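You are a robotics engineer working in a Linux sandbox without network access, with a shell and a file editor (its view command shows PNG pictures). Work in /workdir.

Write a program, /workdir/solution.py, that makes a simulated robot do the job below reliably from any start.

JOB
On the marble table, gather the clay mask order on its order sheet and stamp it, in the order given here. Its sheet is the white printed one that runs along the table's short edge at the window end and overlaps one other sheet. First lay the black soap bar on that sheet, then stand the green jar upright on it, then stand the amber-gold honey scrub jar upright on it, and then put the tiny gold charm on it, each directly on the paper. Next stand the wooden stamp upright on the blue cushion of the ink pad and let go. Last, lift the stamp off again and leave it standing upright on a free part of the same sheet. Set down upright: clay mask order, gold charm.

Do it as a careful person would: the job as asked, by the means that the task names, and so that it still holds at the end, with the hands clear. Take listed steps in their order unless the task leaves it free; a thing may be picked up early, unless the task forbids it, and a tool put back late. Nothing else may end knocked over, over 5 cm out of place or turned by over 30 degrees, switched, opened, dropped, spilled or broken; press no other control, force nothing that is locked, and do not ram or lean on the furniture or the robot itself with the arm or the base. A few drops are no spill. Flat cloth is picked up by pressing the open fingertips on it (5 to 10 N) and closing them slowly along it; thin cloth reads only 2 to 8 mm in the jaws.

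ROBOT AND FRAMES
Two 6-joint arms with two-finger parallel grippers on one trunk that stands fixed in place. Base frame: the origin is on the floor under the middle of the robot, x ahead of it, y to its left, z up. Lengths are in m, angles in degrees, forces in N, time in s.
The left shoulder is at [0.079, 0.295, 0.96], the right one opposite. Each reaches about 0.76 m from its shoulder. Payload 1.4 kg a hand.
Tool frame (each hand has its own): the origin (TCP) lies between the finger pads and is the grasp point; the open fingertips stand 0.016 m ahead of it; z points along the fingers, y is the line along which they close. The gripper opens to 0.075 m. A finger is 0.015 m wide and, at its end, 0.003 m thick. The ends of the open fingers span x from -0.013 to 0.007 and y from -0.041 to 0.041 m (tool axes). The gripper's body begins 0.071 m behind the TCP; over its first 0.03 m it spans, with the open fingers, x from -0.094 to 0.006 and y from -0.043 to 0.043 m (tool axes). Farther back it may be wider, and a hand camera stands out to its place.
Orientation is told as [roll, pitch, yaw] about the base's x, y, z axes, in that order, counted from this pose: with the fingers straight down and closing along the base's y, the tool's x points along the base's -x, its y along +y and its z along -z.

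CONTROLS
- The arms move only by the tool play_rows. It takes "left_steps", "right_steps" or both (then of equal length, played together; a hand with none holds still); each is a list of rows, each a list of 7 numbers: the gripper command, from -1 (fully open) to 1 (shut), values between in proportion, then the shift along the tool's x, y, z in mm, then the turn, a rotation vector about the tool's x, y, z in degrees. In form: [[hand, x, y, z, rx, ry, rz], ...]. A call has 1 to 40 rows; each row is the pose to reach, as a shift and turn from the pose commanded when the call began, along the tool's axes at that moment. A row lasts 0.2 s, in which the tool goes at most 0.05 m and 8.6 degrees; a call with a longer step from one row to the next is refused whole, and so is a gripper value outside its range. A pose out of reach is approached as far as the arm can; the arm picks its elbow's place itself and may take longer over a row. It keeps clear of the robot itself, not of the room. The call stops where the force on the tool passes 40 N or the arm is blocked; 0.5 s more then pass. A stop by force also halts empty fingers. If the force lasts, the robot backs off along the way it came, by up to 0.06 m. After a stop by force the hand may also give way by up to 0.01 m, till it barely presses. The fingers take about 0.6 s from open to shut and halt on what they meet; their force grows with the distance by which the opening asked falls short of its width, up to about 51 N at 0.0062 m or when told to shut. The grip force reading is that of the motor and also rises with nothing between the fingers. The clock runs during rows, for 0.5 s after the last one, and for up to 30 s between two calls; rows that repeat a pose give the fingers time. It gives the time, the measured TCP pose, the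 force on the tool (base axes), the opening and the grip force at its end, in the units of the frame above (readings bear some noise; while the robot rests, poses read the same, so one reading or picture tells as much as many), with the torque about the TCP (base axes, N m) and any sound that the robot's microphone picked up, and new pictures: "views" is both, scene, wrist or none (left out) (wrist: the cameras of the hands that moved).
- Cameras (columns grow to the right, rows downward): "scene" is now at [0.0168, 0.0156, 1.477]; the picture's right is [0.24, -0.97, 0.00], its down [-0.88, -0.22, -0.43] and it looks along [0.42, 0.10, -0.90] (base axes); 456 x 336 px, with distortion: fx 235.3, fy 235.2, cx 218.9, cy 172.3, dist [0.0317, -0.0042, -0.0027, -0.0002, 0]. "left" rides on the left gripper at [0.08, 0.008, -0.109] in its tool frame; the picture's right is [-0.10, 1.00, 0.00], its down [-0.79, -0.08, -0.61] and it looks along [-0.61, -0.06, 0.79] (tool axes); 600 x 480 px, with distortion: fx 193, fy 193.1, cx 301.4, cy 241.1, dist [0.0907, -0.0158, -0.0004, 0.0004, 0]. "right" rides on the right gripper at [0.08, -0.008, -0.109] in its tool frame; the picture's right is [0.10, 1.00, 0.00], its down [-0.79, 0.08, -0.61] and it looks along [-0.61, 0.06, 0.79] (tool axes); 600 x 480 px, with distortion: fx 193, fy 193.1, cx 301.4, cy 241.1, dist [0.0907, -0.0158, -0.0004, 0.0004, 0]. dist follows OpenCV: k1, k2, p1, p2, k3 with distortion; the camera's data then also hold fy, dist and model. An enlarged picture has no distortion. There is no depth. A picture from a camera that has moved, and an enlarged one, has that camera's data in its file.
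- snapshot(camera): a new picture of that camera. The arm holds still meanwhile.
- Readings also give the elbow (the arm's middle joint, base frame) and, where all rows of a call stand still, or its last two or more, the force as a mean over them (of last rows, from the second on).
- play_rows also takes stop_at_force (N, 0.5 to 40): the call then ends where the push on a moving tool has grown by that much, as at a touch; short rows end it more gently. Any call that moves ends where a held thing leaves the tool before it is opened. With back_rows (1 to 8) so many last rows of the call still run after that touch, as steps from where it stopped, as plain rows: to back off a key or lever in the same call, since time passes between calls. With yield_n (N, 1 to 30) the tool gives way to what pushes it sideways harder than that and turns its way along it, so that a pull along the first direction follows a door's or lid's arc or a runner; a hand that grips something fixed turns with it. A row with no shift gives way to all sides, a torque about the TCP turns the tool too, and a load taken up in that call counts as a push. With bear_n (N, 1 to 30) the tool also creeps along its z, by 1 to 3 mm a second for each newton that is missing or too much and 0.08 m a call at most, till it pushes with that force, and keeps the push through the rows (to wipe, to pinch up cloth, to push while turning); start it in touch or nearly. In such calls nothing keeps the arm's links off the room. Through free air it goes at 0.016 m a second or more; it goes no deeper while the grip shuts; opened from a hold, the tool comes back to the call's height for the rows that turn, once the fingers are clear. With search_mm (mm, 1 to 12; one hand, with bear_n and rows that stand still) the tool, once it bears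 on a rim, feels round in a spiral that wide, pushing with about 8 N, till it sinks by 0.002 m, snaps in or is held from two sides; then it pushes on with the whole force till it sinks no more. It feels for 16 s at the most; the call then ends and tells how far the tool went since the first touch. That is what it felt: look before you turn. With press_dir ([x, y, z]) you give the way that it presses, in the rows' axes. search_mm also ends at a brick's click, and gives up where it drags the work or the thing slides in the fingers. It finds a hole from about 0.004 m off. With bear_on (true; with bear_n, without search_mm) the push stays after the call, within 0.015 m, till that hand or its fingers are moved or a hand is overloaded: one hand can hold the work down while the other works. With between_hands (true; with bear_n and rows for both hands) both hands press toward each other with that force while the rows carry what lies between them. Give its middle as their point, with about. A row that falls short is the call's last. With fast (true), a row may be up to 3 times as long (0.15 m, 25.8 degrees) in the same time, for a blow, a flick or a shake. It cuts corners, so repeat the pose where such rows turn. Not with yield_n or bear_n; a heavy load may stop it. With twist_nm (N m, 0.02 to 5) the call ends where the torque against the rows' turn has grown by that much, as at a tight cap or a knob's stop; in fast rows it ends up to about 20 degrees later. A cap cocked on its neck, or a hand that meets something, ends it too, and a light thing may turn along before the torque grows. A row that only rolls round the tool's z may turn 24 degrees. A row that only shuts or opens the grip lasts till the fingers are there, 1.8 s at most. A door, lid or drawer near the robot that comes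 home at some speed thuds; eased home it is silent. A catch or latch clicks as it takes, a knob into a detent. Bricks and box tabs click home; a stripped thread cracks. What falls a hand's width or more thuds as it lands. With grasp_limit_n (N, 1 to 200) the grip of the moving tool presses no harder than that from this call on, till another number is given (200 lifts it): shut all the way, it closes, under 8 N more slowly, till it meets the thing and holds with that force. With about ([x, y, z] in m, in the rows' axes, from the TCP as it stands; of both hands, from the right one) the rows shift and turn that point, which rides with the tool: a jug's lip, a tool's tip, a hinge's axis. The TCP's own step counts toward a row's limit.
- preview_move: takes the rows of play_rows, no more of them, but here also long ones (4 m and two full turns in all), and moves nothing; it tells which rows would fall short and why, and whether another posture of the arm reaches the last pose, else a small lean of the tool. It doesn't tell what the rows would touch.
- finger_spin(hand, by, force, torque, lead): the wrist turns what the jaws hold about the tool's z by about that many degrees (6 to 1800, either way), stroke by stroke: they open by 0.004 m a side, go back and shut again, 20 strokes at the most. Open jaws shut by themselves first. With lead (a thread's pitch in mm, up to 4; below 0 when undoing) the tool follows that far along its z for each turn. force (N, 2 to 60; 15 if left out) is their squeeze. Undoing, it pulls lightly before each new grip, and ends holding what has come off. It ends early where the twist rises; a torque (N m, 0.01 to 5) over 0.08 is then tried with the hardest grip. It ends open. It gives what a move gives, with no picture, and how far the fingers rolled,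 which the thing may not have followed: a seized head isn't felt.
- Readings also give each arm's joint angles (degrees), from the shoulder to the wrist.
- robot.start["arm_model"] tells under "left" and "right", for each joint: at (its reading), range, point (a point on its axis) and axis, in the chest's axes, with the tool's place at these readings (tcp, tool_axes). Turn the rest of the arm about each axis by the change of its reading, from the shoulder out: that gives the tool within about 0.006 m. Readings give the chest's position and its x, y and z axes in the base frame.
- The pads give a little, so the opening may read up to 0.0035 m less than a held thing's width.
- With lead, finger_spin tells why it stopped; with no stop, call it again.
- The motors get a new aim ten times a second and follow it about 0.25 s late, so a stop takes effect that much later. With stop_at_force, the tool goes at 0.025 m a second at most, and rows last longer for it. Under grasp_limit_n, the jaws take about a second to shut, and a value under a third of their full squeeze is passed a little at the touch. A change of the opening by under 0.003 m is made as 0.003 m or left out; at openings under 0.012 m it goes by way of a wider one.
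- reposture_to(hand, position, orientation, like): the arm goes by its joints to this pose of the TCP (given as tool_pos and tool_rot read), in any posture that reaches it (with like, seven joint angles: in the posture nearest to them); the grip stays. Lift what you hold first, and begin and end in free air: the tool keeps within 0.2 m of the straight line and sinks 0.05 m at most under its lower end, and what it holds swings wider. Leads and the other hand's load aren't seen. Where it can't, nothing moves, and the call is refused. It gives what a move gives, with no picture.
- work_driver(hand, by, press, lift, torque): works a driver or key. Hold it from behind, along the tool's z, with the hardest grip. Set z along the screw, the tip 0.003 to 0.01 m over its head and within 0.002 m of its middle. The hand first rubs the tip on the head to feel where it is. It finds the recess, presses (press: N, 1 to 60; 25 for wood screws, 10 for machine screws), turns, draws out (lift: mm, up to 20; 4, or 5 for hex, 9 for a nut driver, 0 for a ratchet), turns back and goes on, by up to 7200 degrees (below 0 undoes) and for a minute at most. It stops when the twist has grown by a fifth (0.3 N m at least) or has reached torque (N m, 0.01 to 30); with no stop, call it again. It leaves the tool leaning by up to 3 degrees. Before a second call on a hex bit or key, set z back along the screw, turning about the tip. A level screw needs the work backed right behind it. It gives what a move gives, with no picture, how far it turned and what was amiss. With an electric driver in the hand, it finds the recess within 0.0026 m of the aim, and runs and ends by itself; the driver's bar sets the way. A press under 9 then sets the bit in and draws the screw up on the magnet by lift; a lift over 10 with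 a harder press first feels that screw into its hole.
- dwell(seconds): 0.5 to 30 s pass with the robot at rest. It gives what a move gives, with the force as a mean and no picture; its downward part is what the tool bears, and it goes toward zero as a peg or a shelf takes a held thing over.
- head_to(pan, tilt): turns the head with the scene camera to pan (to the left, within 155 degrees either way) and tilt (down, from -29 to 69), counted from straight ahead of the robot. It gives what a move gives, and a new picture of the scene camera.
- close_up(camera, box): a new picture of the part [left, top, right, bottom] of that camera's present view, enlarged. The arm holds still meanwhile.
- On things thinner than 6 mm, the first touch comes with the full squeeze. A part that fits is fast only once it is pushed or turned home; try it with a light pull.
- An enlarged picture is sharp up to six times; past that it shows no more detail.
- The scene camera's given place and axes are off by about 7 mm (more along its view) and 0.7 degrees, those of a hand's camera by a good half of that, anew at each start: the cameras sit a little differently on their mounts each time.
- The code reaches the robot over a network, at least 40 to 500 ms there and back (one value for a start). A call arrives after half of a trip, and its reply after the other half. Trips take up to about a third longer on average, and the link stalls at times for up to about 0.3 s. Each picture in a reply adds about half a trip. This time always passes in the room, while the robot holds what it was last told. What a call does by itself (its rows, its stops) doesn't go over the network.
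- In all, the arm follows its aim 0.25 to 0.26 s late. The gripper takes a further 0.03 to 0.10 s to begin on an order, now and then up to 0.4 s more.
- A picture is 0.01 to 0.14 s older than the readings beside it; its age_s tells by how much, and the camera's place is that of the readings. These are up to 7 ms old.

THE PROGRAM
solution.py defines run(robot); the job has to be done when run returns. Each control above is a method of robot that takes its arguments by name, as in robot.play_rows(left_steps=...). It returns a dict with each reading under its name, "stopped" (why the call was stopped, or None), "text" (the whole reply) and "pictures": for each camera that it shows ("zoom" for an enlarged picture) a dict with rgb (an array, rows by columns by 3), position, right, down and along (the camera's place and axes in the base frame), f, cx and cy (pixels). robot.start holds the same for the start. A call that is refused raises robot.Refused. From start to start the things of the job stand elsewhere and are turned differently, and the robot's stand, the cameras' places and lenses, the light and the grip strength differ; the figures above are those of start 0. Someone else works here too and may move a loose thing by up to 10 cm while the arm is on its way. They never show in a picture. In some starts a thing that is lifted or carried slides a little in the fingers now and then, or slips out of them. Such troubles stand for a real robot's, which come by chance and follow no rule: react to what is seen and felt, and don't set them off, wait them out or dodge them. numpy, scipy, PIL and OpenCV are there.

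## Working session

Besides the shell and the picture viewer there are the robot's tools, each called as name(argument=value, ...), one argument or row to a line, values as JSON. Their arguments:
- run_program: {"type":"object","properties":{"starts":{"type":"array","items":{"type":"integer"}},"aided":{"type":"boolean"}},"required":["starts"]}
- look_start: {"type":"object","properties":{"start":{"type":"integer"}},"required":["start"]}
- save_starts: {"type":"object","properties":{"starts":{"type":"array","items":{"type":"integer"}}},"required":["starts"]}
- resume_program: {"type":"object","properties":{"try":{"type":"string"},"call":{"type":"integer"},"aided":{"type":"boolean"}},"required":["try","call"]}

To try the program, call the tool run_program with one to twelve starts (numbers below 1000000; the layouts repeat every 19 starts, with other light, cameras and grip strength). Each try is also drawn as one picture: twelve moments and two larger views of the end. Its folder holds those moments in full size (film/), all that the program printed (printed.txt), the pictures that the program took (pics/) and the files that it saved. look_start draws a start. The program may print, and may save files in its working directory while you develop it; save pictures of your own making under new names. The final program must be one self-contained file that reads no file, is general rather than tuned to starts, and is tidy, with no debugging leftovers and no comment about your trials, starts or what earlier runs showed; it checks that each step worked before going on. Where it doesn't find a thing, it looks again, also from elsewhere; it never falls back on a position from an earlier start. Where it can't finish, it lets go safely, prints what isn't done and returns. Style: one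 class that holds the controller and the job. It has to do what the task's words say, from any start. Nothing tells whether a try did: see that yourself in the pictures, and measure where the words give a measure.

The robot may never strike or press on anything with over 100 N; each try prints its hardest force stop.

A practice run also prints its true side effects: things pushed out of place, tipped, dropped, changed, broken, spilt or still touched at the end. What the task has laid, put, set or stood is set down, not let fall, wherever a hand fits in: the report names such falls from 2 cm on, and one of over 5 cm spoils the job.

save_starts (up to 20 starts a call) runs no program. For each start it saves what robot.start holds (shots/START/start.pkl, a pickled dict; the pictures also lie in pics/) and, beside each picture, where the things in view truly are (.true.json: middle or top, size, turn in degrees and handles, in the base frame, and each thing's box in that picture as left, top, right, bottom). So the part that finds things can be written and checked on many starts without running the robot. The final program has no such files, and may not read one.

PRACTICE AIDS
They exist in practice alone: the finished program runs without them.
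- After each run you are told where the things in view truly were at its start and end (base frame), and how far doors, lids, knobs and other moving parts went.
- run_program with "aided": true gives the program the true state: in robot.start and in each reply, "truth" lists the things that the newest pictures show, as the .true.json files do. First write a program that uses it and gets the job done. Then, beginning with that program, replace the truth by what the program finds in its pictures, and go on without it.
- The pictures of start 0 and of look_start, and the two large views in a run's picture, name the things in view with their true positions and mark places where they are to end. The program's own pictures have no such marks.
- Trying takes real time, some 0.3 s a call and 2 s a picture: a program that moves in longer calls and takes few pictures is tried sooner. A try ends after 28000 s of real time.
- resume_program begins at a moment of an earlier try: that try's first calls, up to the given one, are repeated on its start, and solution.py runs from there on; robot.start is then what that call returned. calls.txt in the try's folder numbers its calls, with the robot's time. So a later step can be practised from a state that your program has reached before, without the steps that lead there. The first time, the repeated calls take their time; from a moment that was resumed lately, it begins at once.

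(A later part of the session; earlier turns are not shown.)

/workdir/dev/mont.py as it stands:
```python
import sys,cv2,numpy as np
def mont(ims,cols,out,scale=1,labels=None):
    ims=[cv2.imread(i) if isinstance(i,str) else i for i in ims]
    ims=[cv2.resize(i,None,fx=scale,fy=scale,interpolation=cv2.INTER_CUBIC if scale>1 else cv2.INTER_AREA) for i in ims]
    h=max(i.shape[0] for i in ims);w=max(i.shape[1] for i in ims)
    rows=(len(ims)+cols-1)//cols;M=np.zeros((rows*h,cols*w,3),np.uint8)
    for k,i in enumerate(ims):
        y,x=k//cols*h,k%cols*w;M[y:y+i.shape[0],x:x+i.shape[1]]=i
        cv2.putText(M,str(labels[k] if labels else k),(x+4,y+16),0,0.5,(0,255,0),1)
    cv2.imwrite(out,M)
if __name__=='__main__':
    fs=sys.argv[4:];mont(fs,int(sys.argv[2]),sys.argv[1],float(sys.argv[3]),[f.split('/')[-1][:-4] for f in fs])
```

```bash
cd /workdir; cat dev/judge.py; cat dev/rec.py; cat dev/dbg.py; cat dev/brief.sh; cat dev/sub.py
```

```text
"judge aided logs: margins on sheet / pad, tilts, gaps, how far things were nudged while not held"
exec(open('/workdir/dev/lib.py').read())
np.set_printoptions(precision=0)
NAMES=['soap','green jar','amber jar','charm','stamp']
def inside(c,p):
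    c=np.array(c)[:,:2];m=c.mean(0);d=[]
    for a,b in zip(c,np.roll(c,-1,0)):
        n=unit(np.array([b[1]-a[1],a[0]-b[0]]));n*=np.sign(n@(m-a));d.append((p[:,:2]-a)@n)
    return np.min(d,0)
def body(n,t):
    b=thing_at(n,t['centre'],np.radians(t['yaw']));return b
for run in sys.argv[1:]:
    log=pickle.load(open(f'/workdir/runs/{run}/log.pkl','rb'));S={};held=None;pad=[];nudge={};top={};J=MaskOrder.__new__(MaskOrder);J.reading=log[0][2];first={};seq=[];maxt={}
    for i,(n,kw,r) in enumerate(log):
        J.reading={**J.reading,**r};old=dict(S)
        for t in r.get('truth',[]):
            k=TRUE.get(t['name'],t['name'])
            if k=='ink pad' and 'top' not in t: continue
            S[k]=t;first.setdefault(k,t)
        was=held
        if n=='play_rows':
            s='left' if 'left_steps' in kw else 'right';shut=kw[s+'_steps'][-1][0]>0.99
            if shut and held is None: held=min([k for k in NAMES if k in S],key=lambda k:np.linalg.norm(S[k]['centre']-J.read_tool(s).pos))
            if not shut and held: seq.append(held[:2]);held=None
        for k in NAMES+['cream jar']:
            if k in S: maxt[k]=max(maxt.get(k,0),S[k]['tilt'])
            if k in S and k in old and k not in(held,was):
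                d=np.linalg.norm(np.array(S[k]['centre'])-old[k]['centre'])*1000
                if d>4: nudge.setdefault(k[:5],[]).append(f"{d:.0f}@{i}")
        if held and held in S: top[held]=max(top.get(held,0),S[held]['centre'][2]-first[held]['centre'][2])
        if n=='snapshot' and kw['camera']=='scene' and 'stamp' in S and S['stamp']['centre'][2]>0.808:
            P=thing_at('ink pad',S['ink pad']['top'],np.radians(S['ink pad']['yaw']));b=body('stamp',S['stamp'])
            pad.append(f"{1000*room_on(P,[],to_world(b,b.solids[0].corners)):.0f}t{S['stamp']['tilt']}")
    B={k:body(k,S[k]) for k in NAMES if k in S};pts={k:to_world(b,np.vstack([p.at for p in b.solids])) for k,b in B.items()}
    m=[f"{1000*inside(S['order sheet']['own_corners'],pts[k]).min():.0f}" for k in B]
    sh=np.array(S['order sheet']['own_corners']);sh0=np.array(first['order sheet']['own_corners'])
    other=S.get('bath salts order sheet');om=''
    if other: om=f" oth {min(-1000*inside(other['own_corners'],pts[k]).max() for k in B):.0f}"
    gap=min((clearance(np.c_[pts[k],0*pts[k][:,0]],[B[j] for j in B if j!=k]),k) for k in B)
    print(run[4:],'.'.join(seq),'| in',' '.join(m)+om,'| tilt',[S[k]['tilt'] for k in B],'max',max(maxt.values()),'| gap',round(gap[0]*1000),'| pad',' '.join(pad),'| sheet',round(1000*np.abs(sh-sh0).max()),'| high',[round(1000*top.get(k,0)) for k in NAMES],'|',nudge)
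import pickle,time,traceback
np.set_printoptions(precision=2,suppress=True,linewidth=220)
class Recorder:
    def __init__(s,robot): s.robot=robot;s.start=robot.start;s.Refused=robot.Refused;s.i=0;s.log=[('start',{},robot.start)]
    def __getattr__(s,name):
        def f(**kw):
            r=getattr(s.robot,name)(**kw);s.log.append((name,kw,r));s.i+=1;return r
        return f
    def save(s):
        out=[]
        for n,kw,r in s.log:
            r=dict(r);r['pictures']={k:{**p,'rgb':cv2.imencode('.png',np.asarray(p['rgb'],np.uint8))[1]} for k,p in r.get('pictures',{}).items()};out.append((n,kw,r))
        pickle.dump(out,open('log.pkl','wb'))
import sys
SHOTS=False
class Debug(MaskOrder):
    lines=[]
    def say(s,*a): s.lines.append(f"[{getattr(s.robot,'i',len(s.robot.log)-1)}] "+' '.join(str(x) for x in a))
    def note(s,tag,arm,x,name):
        R=s.reading;d=arm and arm.side
        if tag=='plan':
            z=x.grip_rot[:,2];s.say('PLAN',name,d,'cost',round(float(x.cost),1),'tilt',round(np.degrees(np.arccos(-z[2]))),'to',x.place[:2]*1000)
        elif tag=='map':
            s.say('MAP',' '.join(f"{k[:5]}({1000*t.pos[0]:.0f},{1000*t.pos[1]:.0f} {t.score:.2f} {x.support[k]:.1f})" for k,t in s.things.items()),f"sheet {x.support['order sheet']:.1f}")
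        elif tag=='search':
            s.say(' search',name and (name.name,name.pos*1000,round(float(name.score),2)))
        elif tag=='look':
            s.say(' look',round(x.share,2),np.degrees(x.twist[:3]).round(1),(x.twist[3:]*1000).round(1),' '.join(f"{k[:5]} {v:.1f}/{x.points[k]}" for k,v in x.support.items() if x.points[k]),((x.things[name].pos-s.things[name].pos)[:2]*1000).round(1) if name in s.things else '')
        elif tag=='text': s.say(' ',x)
        else:
            s.say(' ',tag,name,((s.tool(arm).pos-x)*1000).round(1),'F',R[d+'_force'],'w',R[d+'_opening'],R[d+'_grip_force'])
            if SHOTS and tag in('at','grip','down','open'): s.robot.close_up(camera=d,box=[200,160,400,320])
def run(robot):
    robot=Recorder(robot);J=Debug(robot)
    try: J.run()
    except Exception: traceback.print_exc(file=sys.stdout)
    robot.save();open('notes.txt','w').write('\n'.join(J.lines)+'\n')
for r in "$@"; do echo "== $r"; cat runs/$r/printed.txt | head -20; grep -v -e look -e touch -e MAP runs/$r/notes.txt | sed 's/ F \[[^]]*\]//' | cut -c1-110 | awk '/PLAN/{printf "\n%s |",$0;next}{ $1=""; printf "%s;",$0}' | sed 's/  */ /g; s/ green jar \[/[/g; s/ amber jar \[/[/g; s/ soap \[/[/g; s/ charm \[/[/g; s/ stamp \[/[/g'; echo; done
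def sub(f,a,b,n=1):
    f='/workdir/src/'+f;s=open(f).read();assert s.count(a)==n,(f,s.count(a),a);open(f,'w').write(s.replace(a,b))
def between(f,a,b,new):
    f='/workdir/src/'+f;s=open(f).read();i=s.index(a);j=s.index(b,i) if b else len(s);open(f,'w').write(s[:i]+new+s[j:])
```

run_program(
  starts=[58,59,60,61,62,63,64,65,66,67],
  aided=true,
)

```text
start 58: the program ran to its end; ended at 340 s after 191 calls; force stops 0; side effects: none; picture: runs/045_start58/film.png
truly, at the start (base frame, m): soap bar middle [0.74, -0.298, 0.772], turned -162.0 degrees; clay mask order sheet middle [0.634, 0.021, 0.76], its own corners [[0.607, 0.201, 0.76], [0.455, 0.055, 0.76], [0.662, -0.159, 0.76], [0.813, -0.013, 0.76]], 100% lying open; clay mask jar middle [0.53, -0.092, 0.784], turned -135.0 degrees; scrub jar middle [0.467, -0.028, 0.786], turned -135.0 degrees; rubber stamp middle [0.494, 0.236, 0.798], turned 134.0 degrees; ink pad top [0.351, 0.147, 0.774], turned -87.0 degrees; ink pad middle [0.387, 0.149, 0.768], turned -87.0 degrees; jar lid middle [0.467, -0.028, 0.809], turned -135.0 degrees; jar lid middle [0.53, -0.092, 0.805], turned -135.0 degrees; jar lid middle [0.527, 0.336, 0.807], turned -120.0 degrees; cream jar middle [0.527, 0.336, 0.785], turned -120.0 degrees
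truly, at the end (base frame, m): soap bar middle [0.664, -0.08, 0.772], turned -135.0 degrees; clay mask order sheet middle [0.634, 0.021, 0.76], its own corners [[0.604, 0.2, 0.76], [0.455, 0.051, 0.76], [0.665, -0.159, 0.76], [0.814, -0.01, 0.76]], 100% lying open; clay mask jar middle [0.595, -0.007, 0.785], turned -154.0 degrees; scrub jar middle [0.594, 0.111, 0.787], turned -113.0 degrees; small gold charm middle [0.501, 0.057, 0.77], turned 155.0 degrees; rubber stamp middle [0.545, 0.052, 0.799], turned 83.0 degrees; ink pad top [0.351, 0.147, 0.774], turned -87.0 degrees; jar lid middle [0.527, 0.336, 0.807], turned -120.0 degrees; cream jar middle [0.527, 0.336, 0.785], turned -120.0 degrees; ink pad middle [0.387, 0.149, 0.768], turned -87.0 degrees

start 59: the program ran to its end; ended at 403 s after 192 calls; force stops 0; side effects: none; picture: runs/045_start59/film.png
truly, at the start (base frame, m): soap bar middle [0.664, -0.206, 0.772], turned -65.0 degrees; clay mask order sheet middle [0.599, 0.056, 0.76], its own corners [[0.571, 0.236, 0.76], [0.42, 0.09, 0.76], [0.626, -0.123, 0.76], [0.777, 0.022, 0.76]], 100% lying open; clay mask jar middle [0.495, -0.056, 0.784], turned -135.0 degrees; scrub jar middle [0.431, 0.007, 0.786], turned -135.0 degrees; small gold charm middle [0.573, -0.119, 0.769], turned 159.0 degrees; rubber stamp middle [0.467, 0.273, 0.798], turned -117.0 degrees; ink pad top [0.335, 0.134, 0.774], turned -139.0 degrees; ink pad middle [0.359, 0.106, 0.768], turned -139.0 degrees; jar lid middle [0.431, 0.007, 0.809], turned -135.0 degrees; jar lid middle [0.495, -0.056, 0.805], turned -135.0 degrees; jar lid middle [0.491, 0.371, 0.807], turned -120.0 degrees; cream jar middle [0.491, 0.371, 0.785], turned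 -120.0 degrees
truly, at the end (base frame, m): soap bar middle [0.628, -0.04, 0.772], turned 38.0 degrees; clay mask order sheet middle [0.599, 0.056, 0.76], its own corners [[0.574, 0.236, 0.76], [0.421, 0.092, 0.76], [0.625, -0.124, 0.76], [0.777, 0.02, 0.76]], 100% lying open; clay mask jar middle [0.576, 0.013, 0.785], turned -126.0 degrees; scrub jar middle [0.58, 0.155, 0.787], turned -118.0 degrees; small gold charm middle [0.501, 0.063, 0.77], turned -179.0 degrees; rubber stamp middle [0.514, 0.115, 0.799], turned -139.0 degrees; ink pad top [0.336, 0.135, 0.774], turned -138.0 degrees; jar lid middle [0.491, 0.371, 0.807], turned -120.0 degrees; cream jar middle [0.491, 0.371, 0.785], turned -120.0 degrees

start 60: the program ran to its end; ended at 380 s after 192 calls; force stops 0; side effects: none; picture: runs/045_start60/film.png
truly, at the start (base frame, m): soap bar middle [0.72, -0.178, 0.772], turned 8.0 degrees; clay mask order sheet middle [0.634, 0.092, 0.76], its own corners [[0.607, 0.271, 0.76], [0.455, 0.126, 0.76], [0.662, -0.088, 0.76], [0.813, 0.058, 0.76]], 100% lying open; clay mask jar middle [0.53, -0.021, 0.784], turned -135.0 degrees; scrub jar middle [0.467, 0.042, 0.786], turned -135.0 degrees; small gold charm middle [0.629, -0.113, 0.769], turned -108.0 degrees; rubber stamp middle [0.449, 0.303, 0.798], turned 62.0 degrees; ink pad top [0.371, 0.23, 0.774], turned -145.0 degrees; ink pad middle [0.392, 0.201, 0.768], turned -145.0 degrees; jar lid middle [0.467, 0.042, 0.809], turned -135.0 degrees; jar lid middle [0.527, 0.407, 0.807], turned -120.0 degrees; jar lid middle [0.53, -0.021, 0.805], turned -135.0 degrees; cream jar middle [0.527, 0.407, 0.785], turned -120.0 degrees
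truly, at the end (base frame, m): soap bar middle [0.641, 0.016, 0.772], turned 45.0 degrees; clay mask order sheet middle [0.634, 0.092, 0.76], its own corners [[0.608, 0.271, 0.76], [0.456, 0.126, 0.76], [0.661, -0.088, 0.76], [0.813, 0.057, 0.76]], 100% lying open; clay mask jar middle [0.584, 0.076, 0.785], turned -127.0 degrees; scrub jar middle [0.556, 0.141, 0.787], turned -139.0 degrees; small gold charm middle [0.516, 0.121, 0.77], turned -138.0 degrees; rubber stamp middle [0.612, 0.194, 0.799], turned 42.0 degrees; ink pad top [0.371, 0.23, 0.774], turned -145.0 degrees; jar lid middle [0.527, 0.407, 0.807], turned -120.0 degrees; cream jar middle [0.527, 0.407, 0.785], turned -120.0 degrees; ink pad middle [0.392, 0.201, 0.768], turned -145.0 degrees

start 61: the program ran to its end; ended at 384 s after 204 calls; force stops 0; side effects: none; picture: runs/045_start61/film.png
truly, at the start (base frame, m): soap bar middle [0.655, -0.261, 0.772], turned 16.0 degrees; clay mask order sheet middle [0.599, -0.014, 0.76], its own corners [[0.571, 0.165, 0.76], [0.42, 0.02, 0.76], [0.626, -0.194, 0.76], [0.777, -0.048, 0.76]], 100% lying open; clay mask jar middle [0.495, -0.127, 0.784], turned -135.0 degrees; scrub jar middle [0.431, -0.064, 0.786], turned -135.0 degrees; small gold charm middle [0.591, -0.211, 0.769], turned 27.0 degrees; rubber stamp middle [0.44, 0.136, 0.798], turned 131.0 degrees; ink pad top [0.286, 0.147, 0.774], turned -149.0 degrees; ink pad middle [0.304, 0.116, 0.768], turned -149.0 degrees; jar lid middle [0.431, -0.064, 0.809], turned -135.0 degrees; jar lid middle [0.495, -0.127, 0.805], turned -135.0 degrees; jar lid middle [0.491, 0.301, 0.807], turned -120.0 degrees; cream jar middle [0.491, 0.301, 0.785], turned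 -120.0 degrees
truly, at the end (base frame, m): soap bar middle [0.623, -0.105, 0.772], turned -30.0 degrees; clay mask order sheet middle [0.599, -0.013, 0.76], its own corners [[0.577, 0.168, 0.76], [0.421, 0.027, 0.76], [0.621, -0.194, 0.76], [0.776, -0.053, 0.76]], 100% lying open; clay mask jar middle [0.55, -0.027, 0.785], turned -128.0 degrees; scrub jar middle [0.584, 0.096, 0.787], turned -146.0 degrees; small gold charm middle [0.531, 0.092, 0.77], turned 34.0 degrees; rubber stamp middle [0.481, 0.029, 0.799], turned -138.0 degrees; ink pad top [0.285, 0.147, 0.774], turned -149.0 degrees; jar lid middle [0.491, 0.301, 0.807], turned -120.0 degrees; cream jar middle [0.491, 0.301, 0.785], turned -120.0 degrees; ink pad middle [0.304, 0.116, 0.768], turned -149.0 degrees

start 62: the program ran to its end; ended at 391 s after 192 calls; force stops 0; side effects: none; picture: runs/045_start62/film.png
truly, at the start (base frame, m): soap bar middle [0.66, -0.247, 0.772], turned -30.0 degrees; clay mask order sheet middle [0.563, 0.021, 0.76], its own corners [[0.536, 0.201, 0.76], [0.385, 0.055, 0.76], [0.591, -0.159, 0.76], [0.742, -0.013, 0.76]], 100% lying open; clay mask jar middle [0.46, -0.092, 0.784], turned -135.0 degrees; scrub jar middle [0.396, -0.028, 0.786], turned -135.0 degrees; small gold charm middle [0.539, -0.173, 0.769], turned 177.0 degrees; rubber stamp middle [0.469, 0.21, 0.798], turned -58.0 degrees; ink pad top [0.286, 0.047, 0.774], turned -45.0 degrees; ink pad middle [0.312, 0.073, 0.768], turned -45.0 degrees; jar lid middle [0.46, -0.092, 0.805], turned -135.0 degrees; jar lid middle [0.396, -0.028, 0.809], turned -135.0 degrees; jar lid middle [0.456, 0.336, 0.807], turned -120.0 degrees; cream jar middle [0.456,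 0.336, 0.785], turned -120.0 degrees
truly, at the end (base frame, m): soap bar middle [0.598, -0.077, 0.772], turned -43.0 degrees; clay mask order sheet middle [0.564, 0.02, 0.76], its own corners [[0.536, 0.2, 0.76], [0.385, 0.054, 0.76], [0.592, -0.16, 0.76], [0.742, -0.014, 0.76]], 100% lying open; clay mask jar middle [0.523, -0.005, 0.785], turned -119.0 degrees; scrub jar middle [0.542, 0.13, 0.787], turned -118.0 degrees; small gold charm middle [0.49, 0.084, 0.77], turned -174.0 degrees; rubber stamp middle [0.473, 0.053, 0.799], turned -49.0 degrees; ink pad top [0.286, 0.047, 0.774], turned -45.0 degrees; jar lid middle [0.456, 0.336, 0.807], turned -120.0 degrees; cream jar middle [0.456, 0.336, 0.785], turned -120.0 degrees
Setback: the right arm didn't get there: out of reach.

start 63: the program ran to its end; ended at 400 s after 201 calls; force stops 0; side effects: none; picture: runs/045_start63/film.png
truly, at the start (base frame, m): soap bar middle [0.651, -0.211, 0.772], turned 15.0 degrees; clay mask order sheet middle [0.599, 0.056, 0.76], its own corners [[0.571, 0.236, 0.76], [0.42, 0.09, 0.76], [0.626, -0.123, 0.76], [0.777, 0.022, 0.76]], 100% lying open; clay mask jar middle [0.495, -0.057, 0.784], turned -135.0 degrees; scrub jar middle [0.431, 0.007, 0.786], turned -135.0 degrees; rubber stamp middle [0.455, 0.203, 0.798], turned -85.0 degrees; ink pad top [0.331, 0.151, 0.774], turned -146.0 degrees; ink pad middle [0.351, 0.121, 0.768], turned -146.0 degrees; jar lid middle [0.431, 0.007, 0.809], turned -135.0 degrees; jar lid middle [0.495, -0.057, 0.805], turned -135.0 degrees; jar lid middle [0.491, 0.371, 0.807], turned -120.0 degrees; cream jar middle [0.491, 0.371, 0.785], turned -120.0 degrees
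truly, at the end (base frame, m): soap bar middle [0.63, -0.043, 0.772], turned 46.0 degrees; clay mask order sheet middle [0.599, 0.058, 0.761], its own corners [[0.572, 0.238, 0.76], [0.421, 0.092, 0.76], [0.624, -0.121, 0.76], [0.777, 0.022, 0.76]], 100% lying open; clay mask jar middle [0.515, 0.083, 0.785], turned -136.0 degrees; scrub jar middle [0.568, 0.16, 0.787], turned -112.0 degrees; small gold charm middle [0.546, 0.009, 0.771], turned 153.0 degrees; rubber stamp middle [0.587, -0.003, 0.799], turned -138.0 degrees; ink pad top [0.332, 0.152, 0.774], turned -145.0 degrees; jar lid middle [0.491, 0.371, 0.807], turned -120.0 degrees; cream jar middle [0.491, 0.371, 0.785], turned -120.0 degrees

start 64: the program ran to its end; ended at 362 s after 190 calls; force stops 0; side effects: none; picture: runs/045_start64/film.png
truly, at the start (base frame, m): soap bar middle [0.506, -0.24, 0.772], turned -39.0 degrees; clay mask order sheet middle [0.663, 0.016, 0.76], its own corners [[0.771, 0.163, 0.76], [0.561, 0.167, 0.76], [0.555, -0.13, 0.76], [0.765, -0.134, 0.76]], 100% lying open; clay mask jar middle [0.51, 0.01, 0.784], turned 180.0 degrees; scrub jar middle [0.51, 0.1, 0.786], turned 180.0 degrees; small gold charm middle [0.514, -0.124, 0.769], turned 69.0 degrees; rubber stamp middle [0.663, 0.288, 0.798], turned -142.0 degrees; ink pad top [0.519, 0.244, 0.774], turned -10.0 degrees; jar lid middle [0.51, 0.1, 0.809], turned -180.0 degrees; jar lid middle [0.51, 0.01, 0.805], turned 180.0 degrees; ink pad middle [0.525, 0.28, 0.768], turned -10.0 degrees
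truly, at the end (base frame, m): soap bar middle [0.616, -0.077, 0.772], turned 5.0 degrees; clay mask order sheet middle [0.665, 0.017, 0.76], its own corners [[0.774, 0.163, 0.76], [0.564, 0.168, 0.76], [0.557, -0.129, 0.76], [0.767, -0.134, 0.76]], 100% lying open; clay mask jar middle [0.618, 0.02, 0.785], turned 162.0 degrees; scrub jar middle [0.703, 0.113, 0.787], turned -179.0 degrees; small gold charm middle [0.597, 0.076, 0.77], turned 94.0 degrees; rubber stamp middle [0.626, 0.113, 0.799], turned 168.0 degrees; ink pad top [0.52, 0.244, 0.774], turned -10.0 degrees

start 65: the program ran to its end; ended at 394 s after 193 calls; force stops 0; side effects: none; picture: runs/045_start65/film.png
truly, at the start (base frame, m): soap bar middle [0.711, -0.234, 0.772], turned -50.0 degrees; clay mask order sheet middle [0.599, 0.056, 0.76], its own corners [[0.571, 0.236, 0.76], [0.42, 0.09, 0.76], [0.626, -0.123, 0.76], [0.777, 0.022, 0.76]], 100% lying open; clay mask jar middle [0.495, -0.056, 0.784], turned -135.0 degrees; scrub jar middle [0.431, 0.007, 0.786], turned -135.0 degrees; small gold charm middle [0.557, -0.152, 0.769], turned -59.0 degrees; rubber stamp middle [0.4, 0.296, 0.798], turned 81.0 degrees; ink pad top [0.388, 0.104, 0.774], turned 36.0 degrees; ink pad middle [0.366, 0.133, 0.768], turned 36.0 degrees; jar lid middle [0.431, 0.007, 0.809], turned -135.0 degrees; jar lid middle [0.491, 0.371, 0.807], turned -120.0 degrees; jar lid middle [0.495, -0.056, 0.805], turned -135.0 degrees; cream jar middle [0.491, 0.371, 0.785], turned -120.0 degrees
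truly, at the end (base frame, m): soap bar middle [0.62, -0.033, 0.772], turned 37.0 degrees; clay mask order sheet middle [0.599, 0.056, 0.76], its own corners [[0.572, 0.235, 0.76], [0.421, 0.089, 0.76], [0.627, -0.124, 0.76], [0.778, 0.022, 0.76]], 100% lying open; clay mask jar middle [0.509, 0.098, 0.785], turned -135.0 degrees; scrub jar middle [0.575, 0.158, 0.787], turned -110.0 degrees; small gold charm middle [0.55, 0.015, 0.77], turned -51.0 degrees; rubber stamp middle [0.546, 0.047, 0.799], turned 20.0 degrees; ink pad top [0.39, 0.102, 0.774], turned 36.0 degrees; jar lid middle [0.491, 0.371, 0.807], turned -120.0 degrees; cream jar middle [0.491, 0.371, 0.785], turned -120.0 degrees

start 66: the program ran to its end; ended at 395 s after 201 calls; force stops 0; side effects: none; picture: runs/045_start66/film.png
truly, at the start (base frame, m): soap bar middle [0.656, -0.205, 0.772], turned 170.0 degrees; clay mask order sheet middle [0.563, 0.092, 0.76], its own corners [[0.536, 0.271, 0.76], [0.385, 0.126, 0.76], [0.591, -0.088, 0.76], [0.742, 0.058, 0.76]], 100% lying open; clay mask jar middle [0.46, -0.021, 0.784], turned -135.0 degrees; scrub jar middle [0.396, 0.042, 0.786], turned -135.0 degrees; small gold charm middle [0.555, -0.09, 0.769], turned 61.0 degrees; rubber stamp middle [0.367, 0.306, 0.798], turned 80.0 degrees; ink pad top [0.319, 0.156, 0.774], turned 57.0 degrees; ink pad middle [0.289, 0.176, 0.768], turned 57.0 degrees; jar lid middle [0.396, 0.042, 0.809], turned -135.0 degrees; jar lid middle [0.46, -0.021, 0.805], turned -135.0 degrees; jar lid middle [0.456, 0.407, 0.807], turned -120.0 degrees; cream jar middle [0.456, 0.407, 0.785], turned -120.0 degrees
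truly, at the end (base frame, m): soap bar middle [0.581, 0.002, 0.772], turned -143.0 degrees; clay mask order sheet middle [0.569, 0.107, 0.76], its own corners [[0.567, 0.289, 0.76], [0.397, 0.165, 0.76], [0.571, -0.075, 0.76], [0.741, 0.048, 0.76]], 100% lying open; clay mask jar middle [0.54, 0.066, 0.785], turned -153.0 degrees; scrub jar middle [0.554, 0.212, 0.787], turned -120.0 degrees; small gold charm middle [0.444, 0.164, 0.77], turned 66.0 degrees; rubber stamp middle [0.48, 0.123, 0.799], turned 61.0 degrees; ink pad top [0.32, 0.156, 0.774], turned 57.0 degrees; jar lid middle [0.456, 0.407, 0.807], turned -120.0 degrees; cream jar middle [0.456, 0.407, 0.785], turned -120.0 degrees; ink pad middle [0.29, 0.176, 0.768], turned 57.0 degrees

start 67: the program ran to its end; ended at 356 s after 193 calls; force stops 0; side effects: none; picture: runs/045_start67/film.png
truly, at the start (base frame, m): soap bar middle [0.676, -0.276, 0.772], turned -176.0 degrees; clay mask order sheet middle [0.563, 0.021, 0.76], its own corners [[0.536, 0.201, 0.76], [0.385, 0.055, 0.76], [0.591, -0.159, 0.76], [0.742, -0.013, 0.76]], 100% lying open; clay mask jar middle [0.46, -0.092, 0.784], turned -135.0 degrees; scrub jar middle [0.396, -0.028, 0.786], turned -135.0 degrees; small gold charm middle [0.571, -0.224, 0.769], turned -38.0 degrees; rubber stamp middle [0.46, 0.199, 0.798], turned -129.0 degrees; ink pad top [0.268, 0.114, 0.774], turned -98.0 degrees; ink pad middle [0.304, 0.109, 0.768], turned -98.0 degrees; jar lid middle [0.396, -0.028, 0.809], turned -135.0 degrees; jar lid middle [0.46, -0.092, 0.805], turned -135.0 degrees; jar lid middle [0.456, 0.336, 0.807], turned -120.0 degrees; cream jar middle [0.456, 0.336, 0.785], turned -120.0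 degrees; bath salts order sheet middle [0.715, 0.09, 0.76], its own corners [[0.681, -0.089, 0.76], [0.894, 0.117, 0.76], [0.749, 0.268, 0.76], [0.535, 0.062, 0.76]], 100% lying open
truly, at the end (base frame, m): soap bar middle [0.593, -0.069, 0.772], turned 143.0 degrees; clay mask order sheet middle [0.564, 0.023, 0.76], its own corners [[0.535, 0.203, 0.76], [0.385, 0.056, 0.76], [0.593, -0.156, 0.76], [0.743, -0.01, 0.76]], 100% lying open; clay mask jar middle [0.533, -0.009, 0.785], turned -119.0 degrees; scrub jar middle [0.529, 0.126, 0.787], turned -109.0 degrees; small gold charm middle [0.439, 0.051, 0.77], turned -6.0 degrees; rubber stamp middle [0.491, 0.064, 0.799], turned -66.0 degrees; ink pad top [0.268, 0.114, 0.774], turned -98.0 degrees; jar lid middle [0.456, 0.336, 0.807], turned -120.0 degrees; cream jar middle [0.456, 0.336, 0.785], turned -120.0 degrees; ink pad middle [0.304, 0.109, 0.768], turned -98.0 degrees
```

```bash
cd /workdir; python3 dev/judge.py $(cd runs; ls -d 045_*) 2>&1 | cut -c1-260; sh dev/brief.sh 045_start62 045_start66 045_start63
```

```text
start58 so.gr.am.ch.st.st | in 15 32 29 23 32 oth 16 | tilt [0, 0, 0, 0, 0] max 1 | gap 16 | pad 15t0 | sheet 4 | high [28, 25, 19, 37, 39] | {}
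start59 so.gr.am.ch.st.st | in 18 32 25 33 31 oth 8 | tilt [0, 0, 0, 0, 0] max 6 | gap 13 | pad 14t0 | sheet 3 | high [34, 26, 29, 62, 38] | {}
start60 so.gr.am.ch.st.st | in 17 31 32 34 19 oth 15 | tilt [0, 0, 0, 0, 0] max 2 | gap 15 | pad 15t0 | sheet 1 | high [23, 21, 21, 85, 62] | {}
start61 so.gr.am.ch.st.st | in 19 33 17 20 15 oth 14 | tilt [0, 0, 0, 0, 0] max 5 | gap 23 | pad 14t0 | sheet 7 | high [39, 23, 75, 74, 49] | {'amber': ['4@192'], 'charm': ['5@192']}
start62 so.gr.am.ch.st.st | in 14 32 18 46 30 oth 18 | tilt [0, 0, 0, 0, 0] max 4 | gap 13 | pad 16t0 | sheet 1 | high [25, 21, 30, 72, 39] | {}
start63 so.gr.am.ch.st.st | in 17 35 27 28 23 oth 13 | tilt [0, 0, 0, 11, 0] max 12 | gap 14 | pad 13t0 | sheet 2 | high [16, 20, 76, 25, 46] | {'soap': ['5@138'], 'charm': ['14@143']}
start64 so.gr.am.ch.st.st | in 15 31 25 30 30 oth 11 | tilt [0, 0, 0, 0, 0] max 4 | gap 20 | pad 15t0 | sheet 3 | high [15, 19, 19, 74, 42] | {}
start65 so.gr.am.ch.st.st | in 15 28 25 36 27 oth 12 | tilt [0, 0, 0, 0, 0] max 4 | gap 11 | pad 10t0 | sheet 1 | high [35, 26, 67, 47, 72] | {}
start66 so.gr.am.ch.st.st | in 13 31 28 23 9 oth 15 | tilt [0, 0, 0, 0, 0] max 2 | gap 24 | pad 16t0 | sheet 39 | high [19, 25, 25, 65, 37] | {'soap': ['8@181', '8@182'], 'green': ['9@181', '8@182'], 'amber': ['14@181', '12@182'], 'charm': ['19@181', '16@182']
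start67 so.gr.am.ch.st.st | in 19 34 24 30 35 oth 16 | tilt [0, 0, 0, 0, 0] max 6 | gap 20 | pad 14t0 | sheet 3 | high [31, 26, 28, 67, 40] | {}
== 045_start62
Setback: the right arm didn't get there: out of reach.
 mount [ 1.51 -5.64 0.6 ] after 3; mount [-0.48 4.05 0.31] after 3;
[28] PLAN soap right cost 2.7 tilt 39 to [590.36 -69.71] | at[-1. 2.9 -1.2] w 0.075 0.2; grip[-3.3 1.3 -5.1] w 0.0558 21.5; down[4.1 2. 0.3] w 0.0555 20.9; the right arm didn't get there: out of reach; open [0. 0. 0.] w 0.075 0.2;
[59] PLAN green jar left cost 0.4 tilt 26 to [524.82 -1.22] | at[-0.5 1.1 -0.1] w 0.075 0.2; grip[-0.3 0. -0.8] w 0.0522 21.3; down[1.9 0. 0.3] w 0.0522 21.1; open [0. 0. 0.] w 0.075 0.0;
[85] PLAN amber jar left cost 1.0 tilt 12 to [545.21 134.1 ] | at[ 0. -0.3 -0.2] w 0.075 0.1; grip[-0.6 -0.2 -2.7] w 0.052 20.7; down[ 2.1 -1.6 1.1] w 0.052 20.7; open [0. 0. 0.] w 0.075 0.0;
[112] PLAN charm right cost 0.9 tilt 27 to [493. 84.43] | at[-0.2 -0. -1.2] w 0.032 0.0; grip[-0.7 3. -1.3] w 0.0073 7.3; down[0.4 0.7 1.5] w 0.007 6.7; open [0. 0. 0.] w 0.032 0.1;
[140] PLAN stamp left cost 1.9 tilt 2 to [291.9 52.66] | at[ 0. -0.6 -1. ] w 0.055 0.0; grip[-0.5 1.5 -4.3] w 0.0272 21.9; down[0.6 0.1 1.5] w 0.0272 22.3; open [0. 0. 0.] w 0.0553 0.0;
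[166] PLAN stamp left cost 0.6 tilt 17 to [467.06 59.76] | at[-0.9 -1.2 0.5] w 0.0553 0.0; grip[-1.5 -0.8 -2.1] w 0.0272 21.6; down[ 5. -3.4 -0.4] w 0.0272 22.5; open [0. 0. 0.] w 0.0553 0.1;
== 045_start66
 mount [ 7.11 2.67 -2.41] after 3; mount [-2.83 1.11 -4.98] after 3;
[28] PLAN soap right cost 2.5 tilt 42 to [594.28 -13.27] | at[3.6 1.4 4.3] w 0.0749 0.1; grip[5.3 1.5 5.1] w 0.055 20.9; down[-0.4 -1.2 0.1] w 0.055 23.9; open [0. 0. 0.] w 0.0749 0.2;
[58] PLAN green jar left cost 0.5 tilt 28 to [537.51 48.23] | at[-1. -0.7 0.9] w 0.0749 0.1; grip[-1.7 -0.9 -2.1] w 0.0518 23.6; down[2.3 0.2 2.2] w 0.0518 23.6; open [0. 0. 0.] w 0.0746 0.1;
[85] PLAN amber jar left cost 0.7 tilt 18 to [530.36 192.55] | at[-0.9 -0.9 1.3] w 0.0746 0.1; grip[-0.7 -1.2 -0.6] w 0.0525 22.6; down[ 4.2 -0.1 -1. ] w 0.0525 23.1; open [0. 0. 0.] w 0.0749 0.0;
[112] PLAN charm right cost 0.9 tilt 26 to [427.94 125.65] | at[ 2.3 -0.4 -0.8] w 0.0298 0.0; grip[1.3 1.5 0.6] w 0.0064 51.2; down[1.2 0.6 2. ] w 0.0061 13.9; open [0. 0. 0.] w 0.0323 0.1;
[140] PLAN stamp left cost 1.4 tilt 0 to [319.85 154.73] | at[-0.6 0.5 1. ] w 0.055 0.1; grip[1. 2. 0.9] w 0.0275 21.9; down[-0.1 0. -0.4] w 0.0275 21.5; open [0. 0. 0.] w 0.0547 0.0;
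[166] PLAN stamp left cost 0.5 tilt 17 to [478.85 125.17] | at[ 0.4 -0.2 1.5] w 0.0547 0.0; grip[0.8 0.7 0.4] w 0.0275 21.3; down[ 0.8 -1.1 -1.7] w 0.0275 21.5; open [0. 0. 0.] w 0.055 0.0; search ('soap', array([587.27, -5.96, 760.3 ]), 0.84); search ('amber jar', array([554.41, 209.9 , 760. ]), 0.81); search ('charm', array([445.95, 162.62, 760. ]), 0.7);
== 045_start63
 mount [-1.06 0.86 -0.08] after 3; mount [ 2.64 -2.68 -1. ] after 3;
[28] PLAN soap right cost 2.3 tilt 45 to [643.77 -37.93] | at[4.9 0.7 4.4] w 0.075 0.0; at[ 4.6 -0.6 5.1] w 0.075 0.1; at[ 3. -0.8 5.3] w 0.075 0.0; grip[ 5.3 -0.2 5.1] w 0.0551 20.9; down[-0.7 -0.9 0.2] w 0.0549 22.9; open [0. 0. 0.] w 0.075 0.1;
[68] PLAN green jar left cost 0.6 tilt 29 to [517.53 89.9 ] | at[ 0.2 0.5 -1.3] w 0.075 0.1; grip[-1.6 0.3 -3.9] w 0.0518 21.4; down[ 4.7 -0.6 -0.6] w 0.0518 21.2; open [0. 0. 0.] w 0.0748 0.1;
[94] PLAN amber jar left cost 1.0 tilt 22 to [578. 165.47] | at[-0.9 2. -1.7] w 0.0748 0.1; grip[-0. -0.6 -1.5] w 0.0524 22.3; down[ 0.6 -0.6 -0.2] w 0.0524 21.6; open [0. 0. 0.] w 0.075 0.0;
[121] PLAN charm right cost 1.1 tilt 38 to [550.57 21.55] | at[-1.7 -1.6 -0.8] w 0.0326 0.1; grip[-3.1 1.6 -0.9] w 0.006 43.3; down[2.7 1.3 0.3] w 0.006 43.2; open [0. 0. 0.] w 0.0321 0.0;
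[149] PLAN stamp left cost 1.9 tilt 13 to [344.18 157.51] | at[-0.6 -1.5 0.4] w 0.0552 0.1; grip[-1.2 -0.3 -1.7] w 0.0274 22.9; down[2.3 0.1 1.4] w 0.0274 22.6; open [0. 0. 0.] w 0.0554 0.1;
[175] PLAN stamp left cost 3.1 tilt 40 to [600.8 7.22] | at[-0.9 -0.7 0.5] w 0.0554 0.0; grip[-3.1 0.1 -1.7] w 0.0273 22.7; down[ 0.7 -1.7 0.6] w 0.0273 22.8; open [0. 0. 0.] w 0.0549 0.0;
```

```bash
cd /workdir; cat dev/track.py; sed -n '/\[166\]/,$p' runs/045_start66/notes.txt | cut -c1-200; python3 dev/track.py 045_start66 stamp | tail -25
```

```text
exec(open('/workdir/dev/lib.py').read())
log=load_log(sys.argv[1]);last={}
for i,(n,kw,r) in enumerate(log):
    for t in r.get('truth',[]):
        k=t['name']+('_top' if 'top' in t else '')
        if k not in TRUE and k!='ink pad_top': continue
        if len(sys.argv)>2 and not any(a in k for a in sys.argv[2:]): continue
        v=np.r_[np.array(t.get('centre',t.get('top')))*1000,t.get('yaw',0),t.get('tilt',0)]
        if k not in last or np.abs(v-last[k]).max()>1.5: print(i,r.get('clock'),n,k,v.round().tolist());last[k]=v
[166] MAP ink p(320,155 0.91 0.8) green(541,46 1.19 0.8) amber(533,193 1.13 0.8) cream(456,404 1.16 0.9) soap(591,-11 1.13 1.0) stamp(318,153 0.99 0.9) charm(432,129 0.99 1.0) sheet 1.0
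[166] PLAN stamp left cost 0.5 tilt 17 to [478.85 125.17]
[168]  look 0.9 [0.  0.1 0.1] [-0.4  0.2  0.4] table 0.8/72 order 1.0/74 other 0.6/14 place 1.0/101 ink p 0.9/238 green 0.9/49 amber 0.7/33 cream 0.6/8 soap 0.9/19 stamp 0.9/85 charm 0.7/7 [0.2 0.7]
[170]  look 0.88 [-0.   0.1 -0.1] [-0.6 -0.6 -0.1] table 0.7/73 order 1.0/73 other 0.5/15 place 0.9/101 ink p 0.9/231 green 0.9/48 amber 0.7/32 cream 0.6/10 soap 0.9/18 stamp 0.9/91 charm 1.0/5 [0.3 0
[173]  look 0.83 [-0.1 -0.1 -0.1] [-0.6 -0.6  0.8] table 0.7/66 order 0.9/60 other 0.8/8 place 0.9/85 ink p 0.9/256 green 0.5/29 amber 0.4/8 soap 0.9/8 stamp 0.9/105 charm 0.7/6 [-0.  -0.4]
[173]   at stamp [ 0.4 -0.2  1.5] F [0.8, -0.6, 3.3] w 0.0547 0.0
[174]   grip stamp [0.8 0.7 0.4] F [1.7, -1.6, 2.5] w 0.0275 21.3
[177]  look 0.86 [ 0.  -0.1  0.2] [ 0.3 -0.3 -2.3] table 0.8/102 order 1.0/161 other 0.8/39 place 0.9/99 green 0.6/7 amber 0.7/138 soap 0.0/5 charm 1.0/13 
[181]   touch 0.007 [ 0.8 -1.1 -1.7] F [6.1, -1.8, 4.7] w 0.0275 21.5
[181]   down stamp [ 0.8 -1.1 -1.7] F [6.1, -1.8, 4.7] w 0.0275 21.5
[185]   open  [0. 0. 0.] F [-1.0, -1.4, 2.9] w 0.055 0.0
[192] MAP ink p(320,155 1.12 0.8) green(539,64 0.93 0.8) amber(554,209 0.81 0.8) cream(456,404 1.16 0.9) soap(584,-3 1.03 0.4) stamp(479,121 1.17 0.9) charm(443,162 0.77 1.0) sheet 1.0
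[194]  search ('soap', array([587.27,  -5.96, 760.3 ]), 0.84)
[197]  search ('amber jar', array([554.41, 209.9 , 760.  ]), 0.81)
[200]  search ('charm', array([445.95, 162.62, 760.  ]), 0.7)
0 0.0 start rubber stamp [367.0, 306.0, 798.0, 80.0, 0.0]
149 290.4 play_rows rubber stamp [365.0, 306.0, 834.0, 80.0, 1.0]
150 293.4 play_rows rubber stamp [320.0, 158.0, 835.0, 59.0, 1.0]
152 295.1 play_rows rubber stamp [320.0, 155.0, 830.0, 58.0, 0.0]
153 296.6 play_rows rubber stamp [319.0, 155.0, 822.0, 58.0, 0.0]
154 298.0 play_rows rubber stamp [319.0, 156.0, 815.0, 58.0, 0.0]
155 299.4 play_rows rubber stamp [319.0, 156.0, 812.0, 58.0, 0.0]
175 331.6 play_rows rubber stamp [317.0, 157.0, 835.0, 58.0, 0.0]
176 334.8 play_rows rubber stamp [476.0, 127.0, 835.0, 60.0, 1.0]
178 336.9 play_rows rubber stamp [479.0, 128.0, 816.0, 60.0, 1.0]
179 338.4 play_rows rubber stamp [479.0, 129.0, 807.0, 61.0, 0.0]
180 339.8 play_rows rubber stamp [479.0, 129.0, 801.0, 61.0, 0.0]
181 341.2 play_rows rubber stamp [480.0, 126.0, 799.0, 61.0, 1.0]
183 344.3 play_rows rubber stamp [480.0, 124.0, 800.0, 61.0, 2.0]
184 345.5 play_rows rubber stamp [480.0, 123.0, 799.0, 61.0, 0.0]
```

```bash
cd /workdir; sed -n '/\[121\]/,/\[149\]/p' runs/045_start63/notes.txt | cut -c1-200; python3 dev/track.py 045_start63 charm | sed -n '1,200p' | awk '$1>=128 && $1<=150'
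```

```text
[121] MAP ink p(344,157 1.18 0.8) green(526,88 1.24 0.8) amber(579,166 1.14 0.8) cream(501,378 1.19 1.0) soap(642,-38 1.18 1.0) stamp(465,209 1.21 0.9) charm(584,-108 1.20 1.0) sheet 1.0
[121] PLAN charm right cost 1.1 tilt 38 to [550.57  21.55]
[123]  look 0.86 [ 0.2 -0.2  0.1] [-0.5  1.7  0.6] table 0.9/189 order 1.0/115 other 0.4/72 place 1.0/100 green 0.8/149 amber 0.9/83 soap 1.0/73 charm 1.0/15 [-0.5  0. ]
[125]  look 0.82 [-0.2 -0.1 -0.2] [ 0.  -0.9  0.3] table 0.9/214 order 0.9/99 other 0.2/49 place 0.9/63 green 0.9/118 amber 0.8/67 soap 0.7/47 charm 1.0/17 [-0.3  0.6]
[129]   touch 0.007 [-1.9 -2.4 -1.9] F [1.3, 0.0, 5.3] w 0.0326 0.1
[130]  look 0.82 [ 0.2 -0.1  0.2] [0.2 1.  1. ] table 0.9/180 order 1.0/84 other 0.1/37 place 0.8/54 green 0.9/89 amber 0.8/62 soap 0.6/25 charm 1.0/10 [0.  0.2]
[130]   at charm [-1.7 -1.6 -0.8] F [1.3, 0.0, 5.3] w 0.0326 0.1
[131]   grip charm [-3.1  1.6 -0.9] F [-0.3, -0.1, 3.6] w 0.006 43.3
[134]  look 0.85 [-0.4  0.1 -0.3] [ 0.1 -2.5 -1.8] table 0.7/112 order 1.0/118 other 0.7/84 place 0.7/19 ink p 0.9/182 green 0.7/57 cream 0.6/29 soap 1.0/147 stamp 0.8/52 
[138]   touch 0.007 [2.7 1.3 0.3] F [2.7, 1.2, 4.4] w 0.006 43.2
[138]   down charm [2.7 1.3 0.3] F [2.7, 1.2, 4.4] w 0.006 43.2
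[142]   open  [0. 0. 0.] F [-3.1, -1.7, 0.9] w 0.0321 0.0
[149] MAP ink p(344,158 1.18 0.9) green(527,90 1.24 0.9) amber(579,168 1.14 0.7) cream(501,378 1.19 1.0) soap(643,-34 1.17 1.0) stamp(465,209 1.21 0.9) charm(560,17 0.98 1.0) sheet 0.9
131 270.2 play_rows small gold charm [570.0, -113.0, 769.0, 103.0, 0.0]
132 272.0 play_rows small gold charm [568.0, -114.0, 794.0, 103.0, 1.0]
133 275.2 play_rows small gold charm [540.0, 12.0, 792.0, 148.0, 2.0]
135 277.1 play_rows small gold charm [535.0, 15.0, 784.0, 149.0, 1.0]
136 278.5 play_rows small gold charm [539.0, 17.0, 779.0, 149.0, 1.0]
137 280.1 play_rows small gold charm [537.0, 16.0, 771.0, 149.0, 1.0]
138 281.6 play_rows small gold charm [539.0, 18.0, 770.0, 149.0, 1.0]
142 287.5 play_rows small gold charm [538.0, 20.0, 770.0, 147.0, 1.0]
143 290.7 play_rows small gold charm [547.0, 9.0, 771.0, 153.0, 11.0]
```

```bash
cd /workdir; ls runs/045_start63 runs/045_start63/film; ls runs/045_start63/pics | tail -40; cat dev/lib.py | head -40
```

```text
runs/045_start63:
calls.txt
film
film.png
log.pkl
notes.txt
pics
printed.txt
solution.py

runs/045_start63/film:
00_0s.png
01_29s.png
02_50s.png
03_77s.png
04_101s.png
05_138s.png
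06_162s.png
07_200s.png
08_242s.png
09_298s.png
10_346s.png
11_400s.png
176_zoom.json
176_zoom.png
177_zoom.json
177_zoom.png
179_left.json
179_left.png
181_left.json
181_left.png
185_left.json
185_left.png
189_left.json
189_left.png
201_scene.json
201_scene.png
202_zoom.json
202_zoom.png
203_zoom.json
203_zoom.png
204_zoom.json
204_zoom.png
205_zoom.json
205_zoom.png
207_left.json
207_left.png
209_left.json
209_left.png
212_left.json
212_left.png
217_left.json
217_left.png
229_scene.json
229_scene.png
230_zoom.json
230_zoom.png
231_zoom.json
231_zoom.png
232_zoom.json
232_zoom.png
233_zoom.json
233_zoom.png
import glob,pickle,sys,time
for _f in sorted(glob.glob('/workdir/src/[0-9]*.py')): exec(compile(open(_f).read(),_f,'exec'))
sys.path.insert(0,'/workdir/dev')
from mont import mont
np.set_printoptions(precision=4,suppress=True,linewidth=200)
def draw(view,things,scale=1,fit=True):
    im=np.clip(view.rgb[...,::-1],0,255).astype(np.uint8).copy()
    im[view.blind>0]=im[view.blind>0]//2+np.array([40,0,0],np.uint8)
    im=cv2.resize(im,None,fx=scale,fy=scale,interpolation=cv2.INTER_CUBIC)
    line=outline(view,things)
    if len(line.points):
        off,seen=edge_offsets(view,line,3)
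        for p,o,s in zip(line.pixels,off,seen):
            q=((p+0.5)*scale-0.5)*8
            cv2.circle(im,(int(q[0]),int(q[1])),6,(0,255,0) if s and abs(o)<1.2 else (0,0,255),-1,cv2.LINE_AA,3)
    return im
TRUE={'soap bar':'soap','clay mask jar':'green jar','scrub jar':'amber jar','cream jar':'cream jar','small gold charm':'charm','rubber stamp':'stamp','ink pad':'ink pad','clay mask order sheet':'order sheet'}
def truth_of(replies):
    T={}
    for r in replies:
        for t in r.get('truth',[]):
            n=TRUE.get(t['name'])
            if n=='ink pad':
                if 'top' in t: T[n]=(np.array(t['top']),t['yaw'])
            elif n: T[n]=(np.array(t['centre']),t.get('yaw',0))
    return T
def load_log(run):
    log=pickle.load(open(f'/workdir/runs/{run}/log.pkl','rb'))
    for n,kw,r in log:
        for p in r.get('pictures',{}).values(): p['rgb']=cv2.imdecode(p['rgb'],1)
    return log
class Replay:
    class Refused(Exception): pass
    def __init__(s,run): s.log=load_log(run);s.start=s.log[0][2];s.i=0
    def __getattr__(s,name):
        def f(**kw):
            s.i+=1
            if s.i>=len(s.log): raise EOFError
            n,k,r=s.log[s.i];assert n==name,(s.i,n,name);return r
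        return f
```

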